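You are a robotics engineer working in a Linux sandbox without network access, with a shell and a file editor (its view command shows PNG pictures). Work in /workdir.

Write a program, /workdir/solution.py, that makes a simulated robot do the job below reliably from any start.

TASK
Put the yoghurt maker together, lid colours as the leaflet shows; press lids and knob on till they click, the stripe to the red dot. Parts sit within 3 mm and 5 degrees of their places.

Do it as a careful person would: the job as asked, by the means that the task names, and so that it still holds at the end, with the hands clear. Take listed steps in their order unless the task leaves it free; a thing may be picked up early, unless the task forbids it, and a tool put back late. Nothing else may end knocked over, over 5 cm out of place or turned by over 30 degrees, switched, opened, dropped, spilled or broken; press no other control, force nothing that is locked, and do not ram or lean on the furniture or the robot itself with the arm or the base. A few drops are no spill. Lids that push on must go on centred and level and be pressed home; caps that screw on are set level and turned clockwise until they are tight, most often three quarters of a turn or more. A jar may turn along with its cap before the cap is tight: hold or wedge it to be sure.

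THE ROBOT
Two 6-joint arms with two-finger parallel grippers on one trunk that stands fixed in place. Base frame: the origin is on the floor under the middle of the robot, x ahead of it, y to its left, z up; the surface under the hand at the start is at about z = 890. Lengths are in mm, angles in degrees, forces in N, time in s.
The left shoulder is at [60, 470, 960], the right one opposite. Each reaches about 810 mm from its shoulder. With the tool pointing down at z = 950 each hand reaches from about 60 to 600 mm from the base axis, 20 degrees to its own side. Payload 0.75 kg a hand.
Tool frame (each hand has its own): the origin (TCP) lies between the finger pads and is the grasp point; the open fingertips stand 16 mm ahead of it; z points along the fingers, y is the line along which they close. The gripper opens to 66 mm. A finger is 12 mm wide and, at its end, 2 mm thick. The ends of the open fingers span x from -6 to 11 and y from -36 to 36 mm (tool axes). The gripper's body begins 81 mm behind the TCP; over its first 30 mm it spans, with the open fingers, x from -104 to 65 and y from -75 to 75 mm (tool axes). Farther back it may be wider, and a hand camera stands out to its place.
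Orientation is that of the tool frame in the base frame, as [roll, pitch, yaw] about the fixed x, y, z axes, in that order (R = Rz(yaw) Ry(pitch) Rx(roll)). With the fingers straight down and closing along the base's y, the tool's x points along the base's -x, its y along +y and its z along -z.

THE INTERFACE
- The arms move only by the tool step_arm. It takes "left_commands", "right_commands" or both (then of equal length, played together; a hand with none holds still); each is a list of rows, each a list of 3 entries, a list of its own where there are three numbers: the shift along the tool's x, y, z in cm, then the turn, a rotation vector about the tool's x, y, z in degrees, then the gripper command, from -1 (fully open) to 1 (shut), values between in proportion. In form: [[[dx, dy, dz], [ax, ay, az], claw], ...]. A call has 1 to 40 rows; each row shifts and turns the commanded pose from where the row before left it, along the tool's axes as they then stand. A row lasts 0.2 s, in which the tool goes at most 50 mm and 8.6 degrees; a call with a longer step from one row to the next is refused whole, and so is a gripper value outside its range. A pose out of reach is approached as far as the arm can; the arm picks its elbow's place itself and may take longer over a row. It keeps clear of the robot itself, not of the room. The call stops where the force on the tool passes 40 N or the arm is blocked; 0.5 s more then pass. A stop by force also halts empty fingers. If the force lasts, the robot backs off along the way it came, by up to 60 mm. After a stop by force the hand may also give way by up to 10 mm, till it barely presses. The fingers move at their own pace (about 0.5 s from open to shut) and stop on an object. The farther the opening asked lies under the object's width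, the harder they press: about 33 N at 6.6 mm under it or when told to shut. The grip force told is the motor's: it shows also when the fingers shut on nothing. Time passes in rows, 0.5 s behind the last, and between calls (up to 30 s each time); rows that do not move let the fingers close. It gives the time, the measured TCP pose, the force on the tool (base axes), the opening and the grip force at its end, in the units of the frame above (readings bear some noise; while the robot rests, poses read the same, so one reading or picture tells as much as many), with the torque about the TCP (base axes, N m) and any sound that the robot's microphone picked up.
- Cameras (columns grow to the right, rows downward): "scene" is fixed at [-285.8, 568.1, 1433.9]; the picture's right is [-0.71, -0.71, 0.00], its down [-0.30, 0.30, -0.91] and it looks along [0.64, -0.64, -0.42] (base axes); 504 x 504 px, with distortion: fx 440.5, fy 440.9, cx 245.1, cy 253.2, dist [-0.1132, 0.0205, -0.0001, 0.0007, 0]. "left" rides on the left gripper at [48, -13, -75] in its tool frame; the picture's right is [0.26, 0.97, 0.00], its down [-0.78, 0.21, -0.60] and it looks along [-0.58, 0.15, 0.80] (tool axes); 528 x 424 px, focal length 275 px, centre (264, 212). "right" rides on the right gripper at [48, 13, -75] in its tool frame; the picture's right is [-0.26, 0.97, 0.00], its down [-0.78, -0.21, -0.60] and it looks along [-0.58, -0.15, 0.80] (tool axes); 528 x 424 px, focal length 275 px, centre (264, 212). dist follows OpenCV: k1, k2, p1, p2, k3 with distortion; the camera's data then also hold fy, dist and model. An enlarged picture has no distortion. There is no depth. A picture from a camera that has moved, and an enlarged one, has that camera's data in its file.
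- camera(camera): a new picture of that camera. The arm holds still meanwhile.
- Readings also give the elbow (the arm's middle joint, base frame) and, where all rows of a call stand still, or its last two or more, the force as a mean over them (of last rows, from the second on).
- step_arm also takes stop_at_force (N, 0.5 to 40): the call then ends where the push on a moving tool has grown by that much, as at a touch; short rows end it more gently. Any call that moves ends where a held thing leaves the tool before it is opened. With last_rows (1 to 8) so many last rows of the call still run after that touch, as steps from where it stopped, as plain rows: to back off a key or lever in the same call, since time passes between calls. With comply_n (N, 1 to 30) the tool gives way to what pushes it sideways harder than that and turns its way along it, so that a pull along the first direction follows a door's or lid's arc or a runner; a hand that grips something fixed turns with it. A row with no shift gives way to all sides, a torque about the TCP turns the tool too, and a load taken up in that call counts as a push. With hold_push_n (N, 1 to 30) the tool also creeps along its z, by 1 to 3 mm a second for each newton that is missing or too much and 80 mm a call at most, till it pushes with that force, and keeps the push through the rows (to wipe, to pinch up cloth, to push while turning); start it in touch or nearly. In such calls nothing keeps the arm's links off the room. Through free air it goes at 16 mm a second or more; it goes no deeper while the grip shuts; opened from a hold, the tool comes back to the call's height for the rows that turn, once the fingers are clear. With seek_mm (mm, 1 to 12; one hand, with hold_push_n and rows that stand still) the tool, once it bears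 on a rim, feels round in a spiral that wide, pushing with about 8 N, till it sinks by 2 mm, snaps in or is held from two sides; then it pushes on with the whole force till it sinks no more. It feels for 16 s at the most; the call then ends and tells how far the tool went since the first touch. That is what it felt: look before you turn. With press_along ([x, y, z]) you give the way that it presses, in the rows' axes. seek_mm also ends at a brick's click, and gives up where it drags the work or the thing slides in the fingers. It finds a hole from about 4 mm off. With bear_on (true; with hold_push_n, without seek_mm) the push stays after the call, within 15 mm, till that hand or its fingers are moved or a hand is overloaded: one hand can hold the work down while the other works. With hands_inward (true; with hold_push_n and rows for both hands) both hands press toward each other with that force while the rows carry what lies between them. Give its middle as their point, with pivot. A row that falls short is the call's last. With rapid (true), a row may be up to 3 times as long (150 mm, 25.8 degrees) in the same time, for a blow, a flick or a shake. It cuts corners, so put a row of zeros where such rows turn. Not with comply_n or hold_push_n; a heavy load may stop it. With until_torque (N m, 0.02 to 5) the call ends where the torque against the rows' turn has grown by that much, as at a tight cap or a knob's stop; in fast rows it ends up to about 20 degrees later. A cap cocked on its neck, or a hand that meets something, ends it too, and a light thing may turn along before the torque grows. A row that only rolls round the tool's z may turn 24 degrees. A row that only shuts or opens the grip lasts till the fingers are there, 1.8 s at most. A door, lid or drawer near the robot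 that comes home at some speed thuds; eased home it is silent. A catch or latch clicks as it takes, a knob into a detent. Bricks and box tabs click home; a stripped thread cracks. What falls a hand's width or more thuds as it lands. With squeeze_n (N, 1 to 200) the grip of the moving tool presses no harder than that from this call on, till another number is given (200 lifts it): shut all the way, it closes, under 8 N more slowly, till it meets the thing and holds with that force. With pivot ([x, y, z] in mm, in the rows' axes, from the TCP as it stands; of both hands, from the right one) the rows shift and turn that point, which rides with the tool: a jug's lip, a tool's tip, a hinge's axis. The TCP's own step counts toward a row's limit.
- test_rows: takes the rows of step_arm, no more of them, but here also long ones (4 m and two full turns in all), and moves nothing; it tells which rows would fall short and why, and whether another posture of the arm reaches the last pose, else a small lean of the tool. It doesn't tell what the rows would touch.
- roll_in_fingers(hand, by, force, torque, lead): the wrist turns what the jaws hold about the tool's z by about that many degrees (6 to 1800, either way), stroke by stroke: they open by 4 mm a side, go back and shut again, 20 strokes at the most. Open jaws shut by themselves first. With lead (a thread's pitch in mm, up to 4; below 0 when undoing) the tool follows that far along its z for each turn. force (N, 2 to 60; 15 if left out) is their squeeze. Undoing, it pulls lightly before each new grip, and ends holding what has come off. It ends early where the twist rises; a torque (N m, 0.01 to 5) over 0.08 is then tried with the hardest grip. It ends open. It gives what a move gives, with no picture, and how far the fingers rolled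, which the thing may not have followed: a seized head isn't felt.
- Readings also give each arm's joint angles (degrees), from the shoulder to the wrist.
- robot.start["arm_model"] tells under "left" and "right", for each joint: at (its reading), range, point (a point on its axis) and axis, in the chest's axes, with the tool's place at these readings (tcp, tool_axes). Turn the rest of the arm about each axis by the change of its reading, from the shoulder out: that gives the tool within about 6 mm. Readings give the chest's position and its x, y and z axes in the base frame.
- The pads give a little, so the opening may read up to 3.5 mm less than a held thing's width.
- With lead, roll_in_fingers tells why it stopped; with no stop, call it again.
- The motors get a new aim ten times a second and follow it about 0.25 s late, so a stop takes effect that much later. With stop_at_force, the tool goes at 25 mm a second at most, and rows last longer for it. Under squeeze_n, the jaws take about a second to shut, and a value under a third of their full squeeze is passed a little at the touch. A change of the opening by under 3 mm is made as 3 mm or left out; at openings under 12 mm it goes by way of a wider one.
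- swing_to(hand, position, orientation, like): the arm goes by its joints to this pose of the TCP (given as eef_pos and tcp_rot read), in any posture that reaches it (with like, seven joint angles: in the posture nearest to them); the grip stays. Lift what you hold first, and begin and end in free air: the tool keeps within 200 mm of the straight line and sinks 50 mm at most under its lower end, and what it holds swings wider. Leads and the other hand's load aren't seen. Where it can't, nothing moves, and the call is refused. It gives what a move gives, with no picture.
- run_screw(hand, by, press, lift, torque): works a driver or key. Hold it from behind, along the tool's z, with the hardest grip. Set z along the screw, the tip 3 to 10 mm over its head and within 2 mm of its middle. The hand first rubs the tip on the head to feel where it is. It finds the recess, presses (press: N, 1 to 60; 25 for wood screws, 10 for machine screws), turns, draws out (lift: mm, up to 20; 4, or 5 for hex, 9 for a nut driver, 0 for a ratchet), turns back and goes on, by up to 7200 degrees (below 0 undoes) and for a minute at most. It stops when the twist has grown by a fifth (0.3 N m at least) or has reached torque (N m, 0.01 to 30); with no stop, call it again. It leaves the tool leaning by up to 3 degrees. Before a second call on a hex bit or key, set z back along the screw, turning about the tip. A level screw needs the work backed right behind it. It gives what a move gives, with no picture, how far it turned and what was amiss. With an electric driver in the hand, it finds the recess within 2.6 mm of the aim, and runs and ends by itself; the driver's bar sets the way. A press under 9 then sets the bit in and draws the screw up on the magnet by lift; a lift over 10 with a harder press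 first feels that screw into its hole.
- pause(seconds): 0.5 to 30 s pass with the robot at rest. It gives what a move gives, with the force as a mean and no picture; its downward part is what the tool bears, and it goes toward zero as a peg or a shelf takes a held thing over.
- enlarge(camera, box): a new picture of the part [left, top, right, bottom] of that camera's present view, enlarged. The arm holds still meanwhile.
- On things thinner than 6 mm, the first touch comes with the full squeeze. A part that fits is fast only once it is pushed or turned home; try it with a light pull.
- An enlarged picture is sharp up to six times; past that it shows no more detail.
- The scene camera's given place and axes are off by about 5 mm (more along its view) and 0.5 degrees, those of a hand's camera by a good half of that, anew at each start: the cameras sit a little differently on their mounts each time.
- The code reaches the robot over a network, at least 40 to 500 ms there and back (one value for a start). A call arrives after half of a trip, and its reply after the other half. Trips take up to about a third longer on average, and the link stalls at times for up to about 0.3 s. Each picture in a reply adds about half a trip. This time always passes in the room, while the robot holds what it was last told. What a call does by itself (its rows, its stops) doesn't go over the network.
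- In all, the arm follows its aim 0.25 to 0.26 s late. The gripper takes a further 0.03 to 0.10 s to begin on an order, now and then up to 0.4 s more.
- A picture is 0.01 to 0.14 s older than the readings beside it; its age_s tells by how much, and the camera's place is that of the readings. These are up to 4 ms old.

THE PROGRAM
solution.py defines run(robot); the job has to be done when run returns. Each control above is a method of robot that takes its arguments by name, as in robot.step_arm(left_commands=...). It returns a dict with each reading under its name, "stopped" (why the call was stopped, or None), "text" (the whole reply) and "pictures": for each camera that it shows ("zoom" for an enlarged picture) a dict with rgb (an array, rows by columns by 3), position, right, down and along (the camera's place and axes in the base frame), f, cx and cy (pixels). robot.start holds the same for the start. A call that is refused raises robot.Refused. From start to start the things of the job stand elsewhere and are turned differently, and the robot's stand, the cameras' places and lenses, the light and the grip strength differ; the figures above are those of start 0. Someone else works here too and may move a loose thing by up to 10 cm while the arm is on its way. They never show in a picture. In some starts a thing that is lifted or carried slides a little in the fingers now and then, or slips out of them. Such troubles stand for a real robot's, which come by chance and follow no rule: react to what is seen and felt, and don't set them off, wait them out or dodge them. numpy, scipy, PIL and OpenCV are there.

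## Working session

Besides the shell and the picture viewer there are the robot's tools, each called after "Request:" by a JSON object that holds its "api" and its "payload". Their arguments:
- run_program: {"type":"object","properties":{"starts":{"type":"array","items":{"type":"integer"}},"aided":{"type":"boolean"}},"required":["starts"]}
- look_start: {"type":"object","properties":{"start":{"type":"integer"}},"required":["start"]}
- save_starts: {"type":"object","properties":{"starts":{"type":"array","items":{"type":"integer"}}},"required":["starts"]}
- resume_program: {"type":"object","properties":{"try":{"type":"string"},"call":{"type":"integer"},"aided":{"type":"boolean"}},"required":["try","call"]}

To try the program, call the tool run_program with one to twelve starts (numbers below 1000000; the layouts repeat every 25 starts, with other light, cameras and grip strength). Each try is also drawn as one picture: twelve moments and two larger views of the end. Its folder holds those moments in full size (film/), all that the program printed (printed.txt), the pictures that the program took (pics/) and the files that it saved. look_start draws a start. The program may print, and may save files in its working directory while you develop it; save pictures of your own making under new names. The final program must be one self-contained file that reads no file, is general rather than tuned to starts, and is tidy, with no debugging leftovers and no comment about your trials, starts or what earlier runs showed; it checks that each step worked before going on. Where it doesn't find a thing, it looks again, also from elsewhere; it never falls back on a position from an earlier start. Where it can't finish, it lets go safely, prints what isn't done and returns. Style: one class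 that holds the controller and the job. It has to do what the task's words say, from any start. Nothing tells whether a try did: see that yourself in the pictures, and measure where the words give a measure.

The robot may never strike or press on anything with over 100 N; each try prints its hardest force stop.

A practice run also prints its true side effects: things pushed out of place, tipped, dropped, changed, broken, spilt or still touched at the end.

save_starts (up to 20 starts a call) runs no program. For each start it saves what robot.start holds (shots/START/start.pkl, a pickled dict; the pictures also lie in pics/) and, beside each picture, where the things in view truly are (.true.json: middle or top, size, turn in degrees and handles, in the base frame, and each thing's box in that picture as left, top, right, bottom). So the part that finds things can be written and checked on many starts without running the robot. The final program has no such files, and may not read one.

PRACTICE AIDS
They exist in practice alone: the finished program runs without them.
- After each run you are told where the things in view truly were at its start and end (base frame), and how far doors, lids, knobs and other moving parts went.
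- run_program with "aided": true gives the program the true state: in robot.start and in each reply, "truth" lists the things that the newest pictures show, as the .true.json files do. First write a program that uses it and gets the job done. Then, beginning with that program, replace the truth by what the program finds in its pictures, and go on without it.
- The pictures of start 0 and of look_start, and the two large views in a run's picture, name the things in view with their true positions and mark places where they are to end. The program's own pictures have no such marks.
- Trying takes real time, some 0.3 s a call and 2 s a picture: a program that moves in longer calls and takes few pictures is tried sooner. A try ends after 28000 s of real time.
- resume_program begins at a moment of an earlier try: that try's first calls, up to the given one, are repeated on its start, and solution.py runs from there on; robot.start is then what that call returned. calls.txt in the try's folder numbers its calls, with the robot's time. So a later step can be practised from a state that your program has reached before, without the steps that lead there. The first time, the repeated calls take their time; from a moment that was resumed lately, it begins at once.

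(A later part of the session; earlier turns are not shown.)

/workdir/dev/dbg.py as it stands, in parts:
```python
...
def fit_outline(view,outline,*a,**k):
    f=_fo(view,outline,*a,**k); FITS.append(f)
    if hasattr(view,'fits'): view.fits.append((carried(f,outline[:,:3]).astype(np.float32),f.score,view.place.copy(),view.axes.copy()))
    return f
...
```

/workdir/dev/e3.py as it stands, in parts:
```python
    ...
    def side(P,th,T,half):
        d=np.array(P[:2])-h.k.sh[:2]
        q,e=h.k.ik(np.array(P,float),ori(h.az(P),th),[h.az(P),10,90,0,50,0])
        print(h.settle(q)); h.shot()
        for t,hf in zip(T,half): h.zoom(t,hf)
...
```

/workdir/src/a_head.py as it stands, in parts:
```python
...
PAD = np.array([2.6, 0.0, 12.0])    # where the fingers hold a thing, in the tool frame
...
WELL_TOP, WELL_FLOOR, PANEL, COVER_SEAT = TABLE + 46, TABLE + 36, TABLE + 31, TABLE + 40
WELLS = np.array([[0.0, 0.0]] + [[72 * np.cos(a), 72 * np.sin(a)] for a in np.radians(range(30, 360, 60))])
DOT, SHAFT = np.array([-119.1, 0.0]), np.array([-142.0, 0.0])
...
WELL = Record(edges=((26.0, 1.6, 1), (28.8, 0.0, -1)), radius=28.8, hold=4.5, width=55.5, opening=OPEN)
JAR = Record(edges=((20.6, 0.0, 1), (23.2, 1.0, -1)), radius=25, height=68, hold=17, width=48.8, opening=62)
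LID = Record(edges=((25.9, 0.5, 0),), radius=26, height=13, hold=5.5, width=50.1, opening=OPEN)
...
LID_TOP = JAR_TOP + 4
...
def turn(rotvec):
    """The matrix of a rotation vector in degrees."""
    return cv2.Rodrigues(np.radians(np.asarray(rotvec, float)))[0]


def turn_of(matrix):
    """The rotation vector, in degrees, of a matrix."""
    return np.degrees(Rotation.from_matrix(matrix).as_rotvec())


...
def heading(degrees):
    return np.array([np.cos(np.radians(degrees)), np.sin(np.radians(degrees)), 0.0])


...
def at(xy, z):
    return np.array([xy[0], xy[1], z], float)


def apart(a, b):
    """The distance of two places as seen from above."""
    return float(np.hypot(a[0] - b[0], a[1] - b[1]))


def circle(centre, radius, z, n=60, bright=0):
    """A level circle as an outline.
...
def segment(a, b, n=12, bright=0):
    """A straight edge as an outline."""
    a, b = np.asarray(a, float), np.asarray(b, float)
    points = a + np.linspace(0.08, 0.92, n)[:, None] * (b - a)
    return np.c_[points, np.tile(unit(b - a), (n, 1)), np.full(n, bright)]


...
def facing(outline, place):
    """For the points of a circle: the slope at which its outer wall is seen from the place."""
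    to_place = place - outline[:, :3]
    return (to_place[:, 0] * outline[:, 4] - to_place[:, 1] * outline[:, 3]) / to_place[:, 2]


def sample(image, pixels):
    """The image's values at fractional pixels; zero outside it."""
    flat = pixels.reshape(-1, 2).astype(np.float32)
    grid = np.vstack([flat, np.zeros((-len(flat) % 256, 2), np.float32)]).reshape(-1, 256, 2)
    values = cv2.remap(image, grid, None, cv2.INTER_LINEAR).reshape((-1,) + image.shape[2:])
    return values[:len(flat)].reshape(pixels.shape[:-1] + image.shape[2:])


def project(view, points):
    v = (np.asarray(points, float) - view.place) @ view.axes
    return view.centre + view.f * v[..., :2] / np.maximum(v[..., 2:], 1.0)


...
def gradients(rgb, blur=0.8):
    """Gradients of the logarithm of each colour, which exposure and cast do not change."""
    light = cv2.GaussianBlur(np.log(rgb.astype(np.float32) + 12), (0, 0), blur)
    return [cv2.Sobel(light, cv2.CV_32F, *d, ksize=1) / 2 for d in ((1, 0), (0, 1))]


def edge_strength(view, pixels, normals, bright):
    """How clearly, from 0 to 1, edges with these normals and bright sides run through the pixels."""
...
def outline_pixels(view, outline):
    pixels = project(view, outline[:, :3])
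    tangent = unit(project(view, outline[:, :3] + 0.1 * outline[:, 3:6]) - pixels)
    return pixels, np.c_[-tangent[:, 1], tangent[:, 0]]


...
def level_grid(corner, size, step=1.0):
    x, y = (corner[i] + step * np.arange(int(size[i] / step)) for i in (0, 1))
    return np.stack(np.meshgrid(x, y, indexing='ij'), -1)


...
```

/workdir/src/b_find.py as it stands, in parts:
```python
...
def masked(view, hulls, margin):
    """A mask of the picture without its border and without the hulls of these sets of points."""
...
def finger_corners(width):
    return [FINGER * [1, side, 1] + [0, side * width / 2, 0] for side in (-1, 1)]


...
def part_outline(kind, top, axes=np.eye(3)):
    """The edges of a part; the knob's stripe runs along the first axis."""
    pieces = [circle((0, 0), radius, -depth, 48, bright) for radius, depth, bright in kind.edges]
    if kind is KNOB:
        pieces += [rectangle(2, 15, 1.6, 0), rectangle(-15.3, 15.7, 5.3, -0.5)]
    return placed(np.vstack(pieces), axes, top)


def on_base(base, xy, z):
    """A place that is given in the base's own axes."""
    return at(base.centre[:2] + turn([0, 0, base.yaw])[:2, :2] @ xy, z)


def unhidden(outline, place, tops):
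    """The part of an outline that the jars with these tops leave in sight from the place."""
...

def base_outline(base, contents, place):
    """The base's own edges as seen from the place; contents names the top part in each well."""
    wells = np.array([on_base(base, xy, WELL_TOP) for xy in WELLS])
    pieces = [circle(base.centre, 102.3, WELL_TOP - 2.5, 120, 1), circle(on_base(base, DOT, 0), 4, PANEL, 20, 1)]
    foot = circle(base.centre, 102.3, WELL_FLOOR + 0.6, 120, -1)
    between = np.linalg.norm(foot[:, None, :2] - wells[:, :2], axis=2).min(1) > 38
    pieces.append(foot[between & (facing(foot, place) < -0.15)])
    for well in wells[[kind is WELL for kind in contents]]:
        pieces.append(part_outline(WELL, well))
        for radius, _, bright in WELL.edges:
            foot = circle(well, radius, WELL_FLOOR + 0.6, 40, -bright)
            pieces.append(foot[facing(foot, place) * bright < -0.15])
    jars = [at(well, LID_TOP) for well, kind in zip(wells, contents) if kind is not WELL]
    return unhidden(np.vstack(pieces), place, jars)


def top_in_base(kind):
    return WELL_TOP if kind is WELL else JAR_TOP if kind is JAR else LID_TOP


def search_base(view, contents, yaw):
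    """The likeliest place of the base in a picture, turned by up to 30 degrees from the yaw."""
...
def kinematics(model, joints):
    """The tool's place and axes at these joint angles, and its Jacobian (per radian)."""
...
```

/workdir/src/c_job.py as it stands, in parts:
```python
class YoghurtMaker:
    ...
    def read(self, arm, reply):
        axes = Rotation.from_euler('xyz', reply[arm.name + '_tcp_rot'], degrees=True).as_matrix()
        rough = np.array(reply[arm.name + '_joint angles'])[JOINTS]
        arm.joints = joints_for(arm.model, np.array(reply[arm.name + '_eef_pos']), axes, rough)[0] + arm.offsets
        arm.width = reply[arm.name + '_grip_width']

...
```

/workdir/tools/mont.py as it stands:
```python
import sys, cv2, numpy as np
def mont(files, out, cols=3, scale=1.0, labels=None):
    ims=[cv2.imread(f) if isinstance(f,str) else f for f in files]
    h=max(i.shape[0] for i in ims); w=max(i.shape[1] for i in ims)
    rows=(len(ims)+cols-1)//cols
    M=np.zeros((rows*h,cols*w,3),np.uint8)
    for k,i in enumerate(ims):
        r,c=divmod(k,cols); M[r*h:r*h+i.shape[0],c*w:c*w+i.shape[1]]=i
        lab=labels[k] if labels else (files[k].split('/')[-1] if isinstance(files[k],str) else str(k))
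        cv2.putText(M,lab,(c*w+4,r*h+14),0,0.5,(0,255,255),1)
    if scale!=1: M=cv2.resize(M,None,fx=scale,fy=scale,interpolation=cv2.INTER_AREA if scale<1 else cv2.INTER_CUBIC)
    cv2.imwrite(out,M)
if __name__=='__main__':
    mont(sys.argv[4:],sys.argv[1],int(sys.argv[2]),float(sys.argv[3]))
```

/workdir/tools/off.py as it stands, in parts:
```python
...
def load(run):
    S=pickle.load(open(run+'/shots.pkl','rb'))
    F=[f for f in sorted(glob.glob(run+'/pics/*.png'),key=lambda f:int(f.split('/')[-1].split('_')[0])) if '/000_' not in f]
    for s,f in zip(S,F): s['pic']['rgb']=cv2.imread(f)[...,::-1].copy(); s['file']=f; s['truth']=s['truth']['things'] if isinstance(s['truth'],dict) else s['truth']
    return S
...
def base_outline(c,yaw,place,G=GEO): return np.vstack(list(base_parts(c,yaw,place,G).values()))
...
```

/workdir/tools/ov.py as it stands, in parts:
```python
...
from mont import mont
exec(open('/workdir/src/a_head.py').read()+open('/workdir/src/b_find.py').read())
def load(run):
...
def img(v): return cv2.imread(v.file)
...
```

View /workdir/view/a.png

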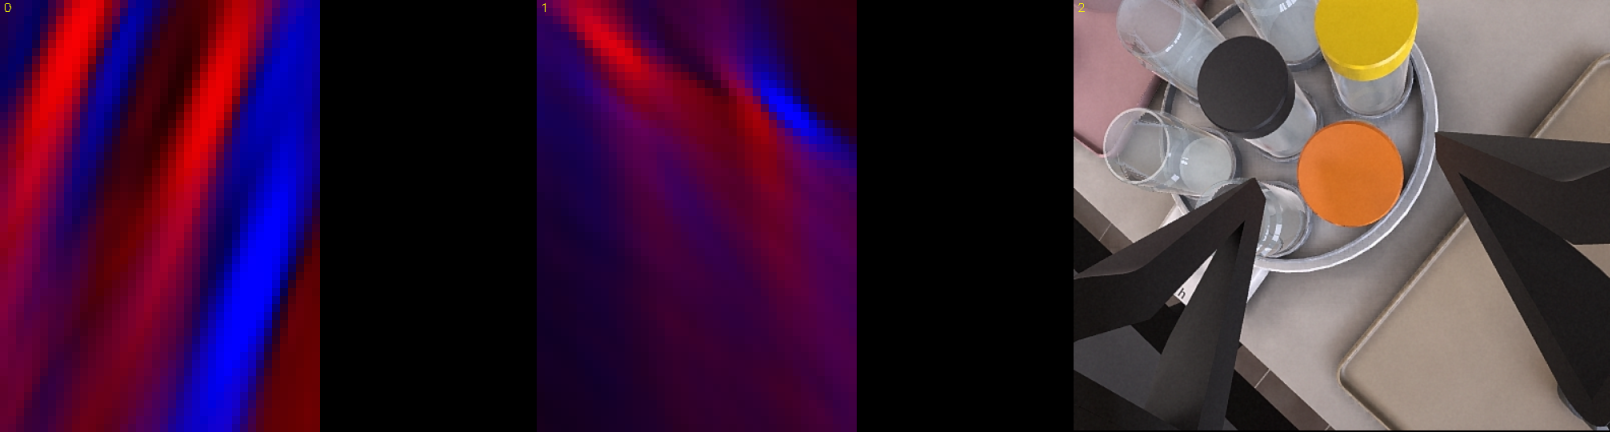

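```bash
cd /workdir; python3 - <<'E'
import pickle,sys
sys.path.insert(0,'tools')
try:
    V=pickle.load(open('view/V.pkl','rb'))
    print(type(V),len(V)); v=V[0] if isinstance(V,list) else V[list(V)[0]]
    print({k:(getattr(x,'shape',None) or str(x)[:80]) for k,x in (vars(v) if hasattr(v,'__dict__') else v).items()} if not isinstance(v,list) else (len(v),list(vars(v[0]))))
except Exception as e: print(e)
E
ls tools; sed -n 1,40p tools/off.py | cut -c1-200
```

```text
<class 'list'> 324
{'rgb': (424, 528, 3), 'place': (3,), 'axes': (3, 3), 'f': '274.6', 'centre': (2,), 'clear': (424, 528), 'tag': 'start', 'side': 'right', 'truth': "[{'name': 'yoghurt maker base', 'centre': [468.0, -20.0, 913.0], 'size': [228.0,", 'run': '/workdir/runs/009_start1'}
mont.py
mv.py
off.py
old_head.py
ov.py
t1.py
t2.py
t3.py
t4.py
t5.py
t6.py
t7.py
t8.py
t9.py
u1.py
u10.py
u11.py
u2.py
u3.py
u4.py
u5.py
u6.py
u7.py
u8.py
u9.py
v.py
import sys,glob,pickle,time
sys.path.insert(0,'/workdir/tools')
from mont import mont
exec(open('/workdir/tools/old_head.py').read())
exec(open('/workdir/dev/kin.py').read().split('class H')[0])
np.set_printoptions(linewidth=250,suppress=True)
def load(run):
    S=pickle.load(open(run+'/shots.pkl','rb'))
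    F=[f for f in sorted(glob.glob(run+'/pics/*.png'),key=lambda f:int(f.split('/')[-1].split('_')[0])) if '/000_' not in f]
    for s,f in zip(S,F): s['pic']['rgb']=cv2.imread(f)[...,::-1].copy(); s['file']=f; s['truth']=s['truth']['things'] if isinstance(s['truth'],dict) else s['truth']
    return S
def paxes(p): return nearest_rotation(np.array([p['right'],p['down'],p['along']]).T)
def mount_of(st,side):
    p=st['pictures'][side]; R=eul(st[side+'_tcp_rot'])
    return np.array([48.3,12.8 if side=='right' else -12.8,-74.9]),R.T@paxes(p)
def fmask(view,mc,mR,w,grow):
    tv=Record(place=mc,axes=mR,f=view.f,centre=view.centre)
    m=np.zeros(view.rgb.shape[:2],np.uint8)
    for s in (-1,1): cv2.fillConvexPoly(m,cv2.convexHull(project(tv,finger_points(w,s)).astype(np.int32)),1)
    m[[0,-1]]=m[:,[0,-1]]=0
    m=cv2.dilate(m,np.ones((2*grow+1,)*2)); m[:2]=m[-2:]=1; m[:,:2]=m[:,-2:]=1
    return (1-m).astype(np.float32)
def mkview(p):
    return Record(rgb=p['rgb'],place=np.array(p['position'],float),axes=paxes(p),f=p['f'],centre=np.array([p['cx'],p['cy']])-0.5,gradients=gradients(p['rgb']))
def draw(view,outs,k=2,mask=True):
    im=view.rgb[...,::-1].copy()
    if mask and hasattr(view,'clear'): im[view.clear<0.5]=im[view.clear<0.5]//2+np.array([60,0,0],np.uint8)
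    im=cv2.resize(im,None,fx=k,fy=k,interpolation=cv2.INTER_CUBIC)
    for i,P in enumerate(outs):
        for u in (project(view,np.asarray(P)[:,:3])+0.5)*k-0.5:
            if np.abs(u).max()<1e4: cv2.circle(im,(int(round(u[0])),int(round(u[1]))),1,[(0,0,255),(0,255,0),(255,0,255)][i%3],-1)
    return im
RUNS=sorted(glob.glob('/workdir/runs/009*')+glob.glob('/workdir/runs/010*'))
def start_of(run): return pickle.load(open('/workdir/shots/%s/start.pkl'%run.split('start')[-1],'rb'))
def bc(b):
    a=np.radians(b['yaw']+90); return np.array(b['centre'][:2])+30*np.array([np.cos(a),np.sin(a)])
def finger_outline(w):
    o=[]
    for s in (-1,1):
        A,B,A2,B2=finger_points(w,s)[:4]
```

```bash
cd /workdir; cat > tools/t5.py <<'E'
import sys; sys.path.insert(0,'tools')
from ov import *
np.set_printoptions(linewidth=250,suppress=True,precision=2)
V0=pickle.load(open('view/V.pkl','rb')); V=[]
for v in V0:
    b=[t for t in v.truth if 'base' in t['name']]
    if not b: continue
    b=b[0]; base=Record(centre=at(b['centre'][:2]+30*heading(b['yaw']+90)[:2],936),yaw=b['yaw']+90.)
    if apart(v.place,base.centre)>200 or v.place[2]>1230: continue
    v.gradients=gradients(v.rgb)
    f=fit_outline(v,base_outline(base,[WELL]*7,v.place),base.centre,[4,4,4,1,1,2],8)
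    if f.score<0.5 or f.seen<0.5: continue
    # move the view into the base's frame
    R=f.turn@turn([0,0,base.yaw]); v.place=R.T@(v.place-base.centre-f.shift)+[0,0,936]; v.axes=R.T@v.axes; V.append(v)
print(len(V)); pickle.dump(V,open('view/VB.pkl','wb'))
def sc(make):
    s=n=0
    for v in V:
        o=make(v)
        if not len(o): continue
        px,nr=outline_pixels(v,o); m=sample(v.clear,px); n+=m.sum(); s+=(edge_strength(v,px,nr,o[:,6])*m).sum()
    return s/n
def best(name,make,A,B):
    S=np.array([[sc(lambda v:make(v,a,b)) for b in B] for a in A]); i,j=np.unravel_index(S.argmax(),S.shape); print(name,round(A[i],2),round(B[j],2),round(S[i,j],2))
def ring(r,z,br,v,lo,hi):
    o=circle((0,0),r,z,48,br); f=facing(o,v.place); return o[(f>lo)&(f<hi)&(np.linalg.norm(o[:,:2]-SHAFT,axis=1)>62)]
for lo,hi in((-9,9),(-9,-0.2),(-0.2,9)):
  print(lo,hi)
  best('outer',lambda v,r,z:ring(r,z,-1,v,lo,hi),np.arange(112,116,.4),np.arange(921,932,1.))
  best('lip',lambda v,r,z:ring(r,z,1,v,lo,hi),np.arange(109,113,.4),np.arange(921,932,1.))
  best('inner',lambda v,r,z:ring(r,z,1,v,lo,hi),np.arange(101,104,.4),np.arange(929,938,1.))
  best('wallout',lambda v,r,z:ring(r,z,-1,v,lo,hi),np.arange(104,109,.4),np.arange(929,938,1.))
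best('front',lambda v,x,z:segment((x,40,z),(x,-40,z),20,-1),np.arange(-176,-168,.5),np.arange(916,926,1.))
best('side',lambda v,y,z:np.vstack([segment((-168,-y,z),(-112,-y,z),20,-1),segment((-112,y,z),(-168,y,z),20,-1)]),np.arange(44,52,.5),np.arange(916,926,1.))
ims=[]
for v in V[::max(1,len(V)//6)][:6]:
    g=level_grid((-190,-130),(320,260),0.5); ims.append(sample(v.rgb,project(v,np.dstack([g,np.full(g.shape[:2],926)])))[::-1,::-1,::-1].copy())
mont(ims,'view/a.png',3,1)
E
python3 tools/t5.py | sed 's/np.float64//g'
```

```text
145
-9 9
outer 113.6 925.0 0.7
lip 109.0 924.0 0.48
inner 102.2 934.0 0.72
wallout 108.8 932.0 0.37
-9 -0.2
outer 113.6 925.0 0.69
lip 109.0 924.0 0.51
inner 102.2 934.0 0.74
wallout 108.8 932.0 0.44
-0.2 9
outer 114.0 925.0 0.75
lip 110.6 924.0 0.42
inner 102.6 935.0 0.67
wallout 104.8 931.0 0.48
front -173.5 917.0 0.75
side 48.5 919.0 0.64
```

View /workdir/view/a.png

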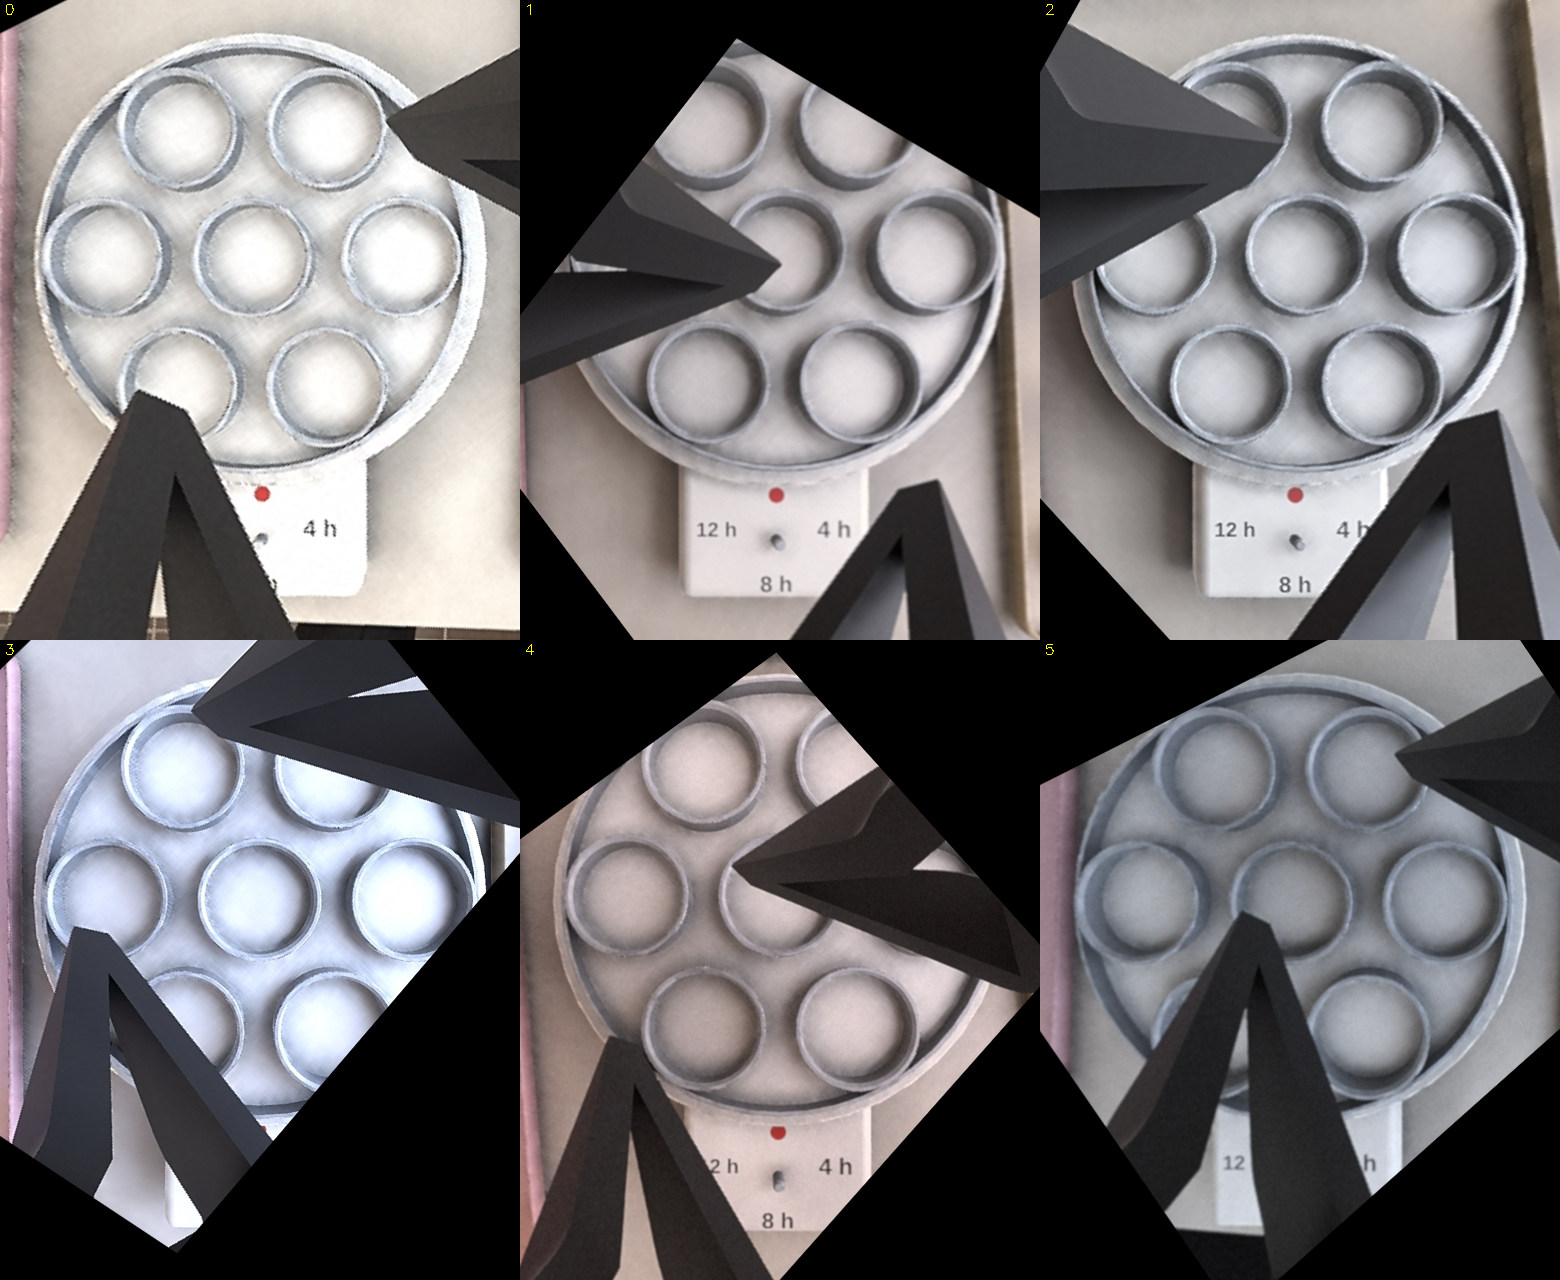

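```bash
cd /workdir; python3 - <<'E'
s=open('src/b_find.py').read()
a=s.index("def base_outline"); b=s.index("def top_in_base")
s=s[:a]+'''def base_outline(base, contents, place):
    """The base's own edges as seen from the place; contents names the top part in each well."""
    wells = np.array([on_base(base, xy, WELL_TOP) for xy in WELLS])
    pieces = [circle(base.centre, 102.3, WELL_TOP - 2.2, 120, 1), circle(on_base(base, DOT, 0), 4, PANEL, 20, 1)]
    ledge = circle(base.centre, 113.7, WELL_FLOOR - 1, 120, -1)
    pieces.append(ledge[np.linalg.norm(ledge[:, :2] - on_base(base, SHAFT, 0)[:2], axis=1) > 62])
    corners = [on_base(base, xy, PANEL - 3) for xy in ((-110, 48.6), (-173.2, 48.6), (-173.2, -48.6), (-110, -48.6))]
    pieces += [segment(a, b, 14, -1) for a, b in zip(corners, corners[1:])]
    foot = circle(base.centre, 102.3, WELL_FLOOR + 0.6, 120, -1)
    between = np.linalg.norm(foot[:, None, :2] - wells[:, :2], axis=2).min(1) > 38
    pieces.append(foot[between & (facing(foot, place) < -0.15)])
    for well in wells[[kind is WELL for kind in contents]]:
        pieces.append(part_outline(WELL, well))
        for radius, _, bright in WELL.edges:
            foot = circle(well, radius, WELL_FLOOR + 0.6, 40, -bright)
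            pieces.append(foot[facing(foot, place) * bright < -0.15])
    jars = [at(well, LID_TOP) for well, kind in zip(wells, contents) if kind is not WELL]
    return unhidden(np.vstack(pieces), place, jars)


'''+s[b:]
open('src/b_find.py','w').write(s)
E
cat > tools/t6.py <<'E'
import sys; sys.path.insert(0,'tools')
from ov import *
np.set_printoptions(linewidth=250,suppress=True,precision=1)
D=load('runs/015_start0'); A={a.name:a for a in D['arms']}
def prep(v,held=None):
    a=A[v.side]; v.rgb=img(v)[...,::-1].copy(); v.gradients=gradients(v.rgb)
    place,axes,_=kinematics(a.model,v.readings+a.offsets); v.pad=place+axes@PAD
    v.place,v.axes=place+axes@a.lens[0],axes@a.lens[1]
    H=[c@axes.T+place for c in finger_corners(v.width)]; v.free=masked(v,H,4)
    if 40<v.width<55: H.append(np.vstack([circle(v.pad,27,v.pad[2]+z,16)[:,:3] for z in ((17,-51) if v.width<49.6 else (6,-8))]))
    v.clear=masked(v,H,4); v.base=a.base
if __name__=='__main__':
  for v in D['views']:
    if v.call<60: continue
    prep(v)
    if apart(v.place,v.base.centre)>170: continue
    cont=[]
    for w in WELLS:
        p=on_base(v.base,w,0); near=[t for t in v.truth if apart(t['centre'],p)<8 and 'base' not in t['name'] and t['foot_top_z'][1]<1003]
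        cont.append(LID if any('lid' in t['name'] for t in near) else JAR if near else WELL)
    if v.call>320: cont=[JAR if c is WELL else c for c in cont]
    out=''
    for off in ((0,0,0),(3,-2,0),(12,5,0),(-30,40,0)):
        b=Record(centre=v.base.centre+off,yaw=v.base.yaw)
        o=np.vstack([base_outline(b,cont,v.place)]+[part_outline(LID,on_base(b,xy,LID_TOP-1)) for k,xy in zip(cont,WELLS) if k is LID])
        f=fit_outline(v,o,b.centre,[4,4,0,0,0,2],6)
        out+=' | %.2f n%3d %s %.1f'%(f.score,f.seen*len(o),(f.shift+off)[:2],turn_of(f.turn)[2]) if off[0] in(0,3) else ' | %.2f'%f.score
    print(v.call,v.side[0],int(v.width),''.join('W' if c is WELL else 'J' if c is JAR else 'L' for c in cont),out)
E
python3 tools/t6.py
```

```text
77 r 48 WWWWWWW  | 0.65 n474 [0.2 0.2] 0.1 | 0.65 n475 [0.2 0.2] 0.1 | 0.65 | 0.11
86 r 61 JWWWWWW  | 0.68 n777 [0.1 0.1] -0.0 | 0.68 n780 [0.1 0.1] -0.0 | 0.69 | 0.08
116 r 65 JWWWWWW  | 0.63 n810 [-0.7  0.5] -0.0 | 0.63 n808 [-0.7  0.5] -0.0 | 0.63 | 0.10
118 r 65 JWWWWWW  | 0.61 n658 [-1.3 -0.4] -0.0 | 0.61 n661 [-1.3 -0.4] -0.0 | 0.61 | 0.14
150 r 49 JWWWWWW  | 0.74 n402 [-0.1 -0.2] 0.0 | 0.74 n402 [-0.1 -0.2] 0.0 | 0.74 | 0.10
162 r 62 JJWWWWW  | 0.67 n533 [-0.6 -0.6] -0.1 | 0.67 n534 [-0.6 -0.5] -0.1 | 0.68 | 0.09
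197 r 48 JJWWWWW  | 0.77 n287 [ 0.4 -0.2] -0.0 | 0.77 n285 [ 0.4 -0.2] -0.0 | 0.77 | 0.12
207 r 61 JJJWWWW  | 0.71 n466 [ 0.3 -0.4] -0.2 | 0.71 n469 [ 0.3 -0.4] -0.2 | 0.71 | 0.07
218 r 48 JJJWWWW  | 0.71 n200 [-0.2  0.1] 0.0 | 0.70 n201 [-0.2  0.1] 0.0 | 0.71 | 0.09
231 r 61 JJJWWWJ  | 0.71 n338 [-0.1 -0.1] 0.1 | 0.70 n335 [-0.1 -0.1] 0.1 | 0.70 | 0.07
244 r 48 JJJWWWJ  | 0.67 n111 [0.4 0.3] 0.0 | 0.67 n110 [0.4 0.3] 0.0 | 0.29 | 0.11
251 r 62 JJJJWWJ  | 0.78 n267 [0.8 0.5] -0.1 | 0.78 n269 [0.8 0.5] -0.1 | 0.79 | 0.10
264 r 48 JJJJWWJ  | 0.83 n 92 [-0.3  0.4] 0.1 | 0.82 n 92 [-0.3  0.5] 0.1 | 0.81 | 0.07
273 r 61 JJJJWJJ  | 0.76 n152 [-0.4  0.3] 0.2 | 0.76 n156 [-0.3  0.3] 0.2 | 0.76 | 0.16
289 r 65 JJJJWJJ  | 0.73 n119 [-0.6 -0.8] 1.2 | 0.73 n117 [-0.7 -0.8] 1.3 | 0.74 | 0.12
304 r 48 JJJJWJJ  | 0.78 n 92 [0.  0.7] -0.0 | 0.78 n 91 [0.1 0.7] -0.0 | 0.79 | 0.11
317 r 62 JJJJJJJ  | 0.84 n 95 [0.1 0.7] 0.3 | 0.84 n 95 [0.1 0.7] 0.3 | 0.85 | 0.12
333 r 49 JJJJJJJ  | 0.84 n 48 [0.1 0.4] 0.7 | 0.83 n 48 [0.2 0.4] 0.7 | 0.85 | 0.09
335 r 49 JJJJJJJ  | 0.78 n 34 [0.2 0.9] 0.5 | 0.78 n 33 [0.2 0.9] 0.5 | 0.78 | 0.19
337 r 49 JJJJJJJ  | 0.72 n 69 [0.  0.4] 1.2 | 0.72 n 68 [0.1 0.4] 1.2 | 0.82 | 0.19
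339 r 49 JJJJJJJ  | 0.77 n 74 [-0.   0.2] 0.6 | 0.75 n 73 [0.  0.2] 0.6 | 0.86 | 0.12
341 r 49 JJJJJJJ  | 0.84 n 51 [0.1 0.3] 0.7 | 0.83 n 52 [0.2 0.3] 0.7 | 0.85 | 0.11
350 r 65 LJJJJJJ  | 0.80 n145 [0.1 0.7] 0.3 | 0.80 n150 [0.1 0.6] 0.3 | 0.81 | 0.14
375 l 50 LJJJJJJ  | 0.82 n 80 [-0.1  0.7] 0.4 | 0.83 n 80 [-0.1  0.7] 0.4 | 0.83 | 0.16
389 l 65 LJJLJJJ  | 0.74 n187 [0.5 1.1] 0.7 | 0.74 n188 [0.5 1. ] 0.6 | 0.73 | 0.10
392 r 65 LJJLJJJ  | 0.81 n190 [0.4 1.1] 0.2 | 0.82 n188 [0.4 1.1] 0.2 | 0.83 | 0.15
394 r 65 LJJLJJJ  | 0.83 n165 [0.7 1.4] 0.3 | 0.83 n166 [0.7 1.4] 0.3 | 0.82 | 0.16
403 r 50 LJJJJJJ  | 0.76 n111 [0.2 1.1] 0.0 | 0.75 n113 [0.1 1.1] 0.0 | 0.74 | 0.11
413 r 65 LJJJJJL  | 0.82 n145 [-0.3  0.1] 0.6 | 0.81 n147 [-0.3  0.1] 0.6 | 0.82 | 0.12
434 r 51 LJJJJJL  | 0.76 n 86 [0.1 1. ] 0.1 | 0.76 n 89 [0.1 1. ] 0.1 | 0.76 | 0.20
436 r 51 LJJJJJL  | 0.83 n 96 [0.1 0.7] -0.1 | 0.85 n 93 [0.1 0.6] -0.1 | 0.83 | 0.19
446 r 65 LJJJJJL  | 0.77 n176 [0.1 0.8] 2.3 | 0.76 n175 [0.1 0.9] 2.3 | 0.77 | 0.12
458 r 65 LJJJJJL  | 0.79 n172 [0.3 0.8] 2.2 | 0.79 n172 [0.3 0.8] 2.2 | 0.78 | 0.10
469 r 65 LJJJJJL  | 0.78 n175 [0.1 0.8] 2.1 | 0.78 n173 [0.1 0.8] 2.1 | 0.77 | 0.11
481 r 65 LJJJJJL  | 0.78 n174 [0.4 0.9] 2.1 | 0.78 n174 [0.4 0.9] 2.1 | 0.77 | 0.11
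493 r 65 LJJJJJL  | 0.78 n173 [0.1 0.7] 2.1 | 0.77 n173 [0.1 0.7] 2.1 | 0.78 | 0.11
```

```bash
cd /workdir; cat > tools/t7.py <<'E'
import sys; sys.path.insert(0,'tools')
from t6 import *
import ov
res={}
for v in D['views']:
    if v.call<60 or v.side!='right': continue
    prep(v)
    for t in v.truth:
        if t['name']!='yoghurt jar': continue
        top=at(np.array(t['centre'][:2])+[0,-1],t['foot_top_z'][1]); held=top[2]>1010
        if apart(top,v.place)>(v.place[2]-top[2])*0.7 or v.place[2]-top[2]>175: continue
        if any('lid' in u['name'] and apart(u['centre'],top)<10 for u in v.truth): continue
        grp='held' if held else ('well' if top[2]>980 else 'tray')+('_above' if apart(top,v.place)<30 else '_side')
        for name,edges in (('old',((20.6,0,1),(23.2,1,-1))),('in20.2',((20.2,0,1),)),('in20.2u',((20.2,0,0),)),('both u',((20.2,0,0),(22.8,.5,0))),('in+25u',((20.2,0,1),(25,12,0))),('in+23u',((20.2,0,1),(22.8,.5,0)))):
            o=part_outline(Record(edges=edges),top+[1,1,0]); m=v.free if held else v.clear
            f=fit_outline(v,o,top,[3,3,4,0,0,0],4,m)
            if f.seen<0.7: continue
            g=fit_outline(v,part_outline(Record(edges=edges),top+[14,-17,0]),top,[3,3,4,0,0,0],4,m)
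            res.setdefault((grp,name),[]).append(np.r_[f.shift+[1,1,0],f.score*100,g.score*100])
for k in sorted(res):
    r=np.array(res[k]); print('%-11s %-8s'%k,len(r),'mean',r.mean(0),'sd',r.std(0)[:3],'min %.0f falsemax %.0f'%(r[:,3].min(),r[:,4].max()))
E
python3 tools/t7.py
```

```text
held        both u   7 mean [ 0.5  0.8 -1.2 48.6 13.7] sd [0.3 0.6 1.5] min 43 falsemax 28
held        in+23u   7 mean [ 0.6 -0.1 -2.4 47.5 11.6] sd [0.5 0.4 0.6] min 40 falsemax 25
held        in+25u   7 mean [ 0.5  0.2 -3.5 60.  11.7] sd [0.4 0.3 0.4] min 58 falsemax 19
held        in20.2   7 mean [ 0.6  0.3 -3.6 72.1  7.9] sd [0.4 0.3 0.5] min 68 falsemax 11
held        in20.2u  7 mean [ 0.6  0.5 -2.7 69.1 14.6] sd [0.4 0.3 2.1] min 51 falsemax 33
held        old      7 mean [ 0.7 -0.3 -3.8 46.2  7.4] sd [0.4 0.3 0.8] min 40 falsemax 9
tray_above  both u   18 mean [-0.3 -0.   0.9 44.9  6.5] sd [0.9 0.5 1.6] min 41 falsemax 16
tray_above  in+23u   18 mean [-0.1  0.1  0.8 42.2  5.6] sd [0.6 0.3 1.2] min 34 falsemax 11
tray_above  in+25u   18 mean [ 0.2  0.4  0.2 46.1  5.8] sd [0.2 0.2 1.4] min 42 falsemax 14
tray_above  in20.2   18 mean [ 0.2  0.4  0.3 48.   4.6] sd [0.2 0.2 1.4] min 35 falsemax 12
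tray_above  in20.2u  18 mean [ 0.2  0.4  1.6 49.7  6.8] sd [0.3 0.3 2.3] min 40 falsemax 15
tray_above  old      18 mean [ 0.   0.2 -0.7 34.3  3.6] sd [0.7 0.5 2.3] min 27 falsemax 7
tray_side   both u   1 mean [ 2.6 -3.2  0.  45.6 12.5] sd [0. 0. 0.] min 46 falsemax 13
tray_side   in+23u   1 mean [ 0.1 -0.4 -3.2 48.   9.8] sd [0. 0. 0.] min 48 falsemax 10
tray_side   in+25u   1 mean [-0.9  0.5 -6.  42.2  9.9] sd [0. 0. 0.] min 42 falsemax 10
tray_side   in20.2   1 mean [ 2.7 -3.4  2.2 55.2  8.5] sd [0. 0. 0.] min 55 falsemax 8
tray_side   in20.2u  1 mean [ 2.8 -3.4  2.2 58.  18.1] sd [0. 0. 0.] min 58 falsemax 18
tray_side   old      1 mean [ 2.1 -2.8 -0.3 43.7  8.9] sd [0. 0. 0.] min 44 falsemax 9
well_above  both u   7 mean [ 0.2 -0.8 -0.5 56.9 21.5] sd [0.5 0.8 2.4] min 53 falsemax 30
well_above  in+23u   7 mean [ 0.2 -0.6 -1.1 56.5 17.5] sd [0.5 0.7 2. ] min 53 falsemax 23
well_above  in+25u   7 mean [ 0.1 -0.3 -1.7 57.9 19.1] sd [0.4 0.2 0.4] min 50 falsemax 25
well_above  in20.2   7 mean [ 0.1 -0.1 -2.3 72.3 13.3] sd [0.4 0.3 0.3] min 69 falsemax 21
well_above  in20.2u  7 mean [ 0.2 -0.4 -1.5 72.  20.7] sd [0.5 0.6 1.6] min 67 falsemax 29
well_above  old      7 mean [ 0.1 -1.3 -1.1 46.5 13.2] sd [0.5 0.4 0.7] min 42 falsemax 19
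well_side   both u   26 mean [ 0.5  0.9 -1.5 47.6 13.3] sd [1.9 1.  2.8] min 36 falsemax 31
well_side   in+23u   26 mean [ 0.1  0.7 -3.5 43.1 10.9] sd [0.9 0.9 2.1] min 33 falsemax 27
well_side   in+25u   27 mean [ 0.9  1.3 -4.  45.8 11.1] sd [0.9 0.8 2.2] min 37 falsemax 22
well_side   in20.2   26 mean [-0.3 -0.2 -1.9 46.9 10.7] sd [1.9 2.1 1.9] min 26 falsemax 20
well_side   in20.2u  27 mean [ 0.1 -0.2  0.8 54.5 14.4] sd [2.1 1.6 3.3] min 37 falsemax 28
well_side   old      26 mean [-0.   0.6 -3.8 37.8  8.2] sd [1.5 1.8 1.8] min 20 falsemax 22
```

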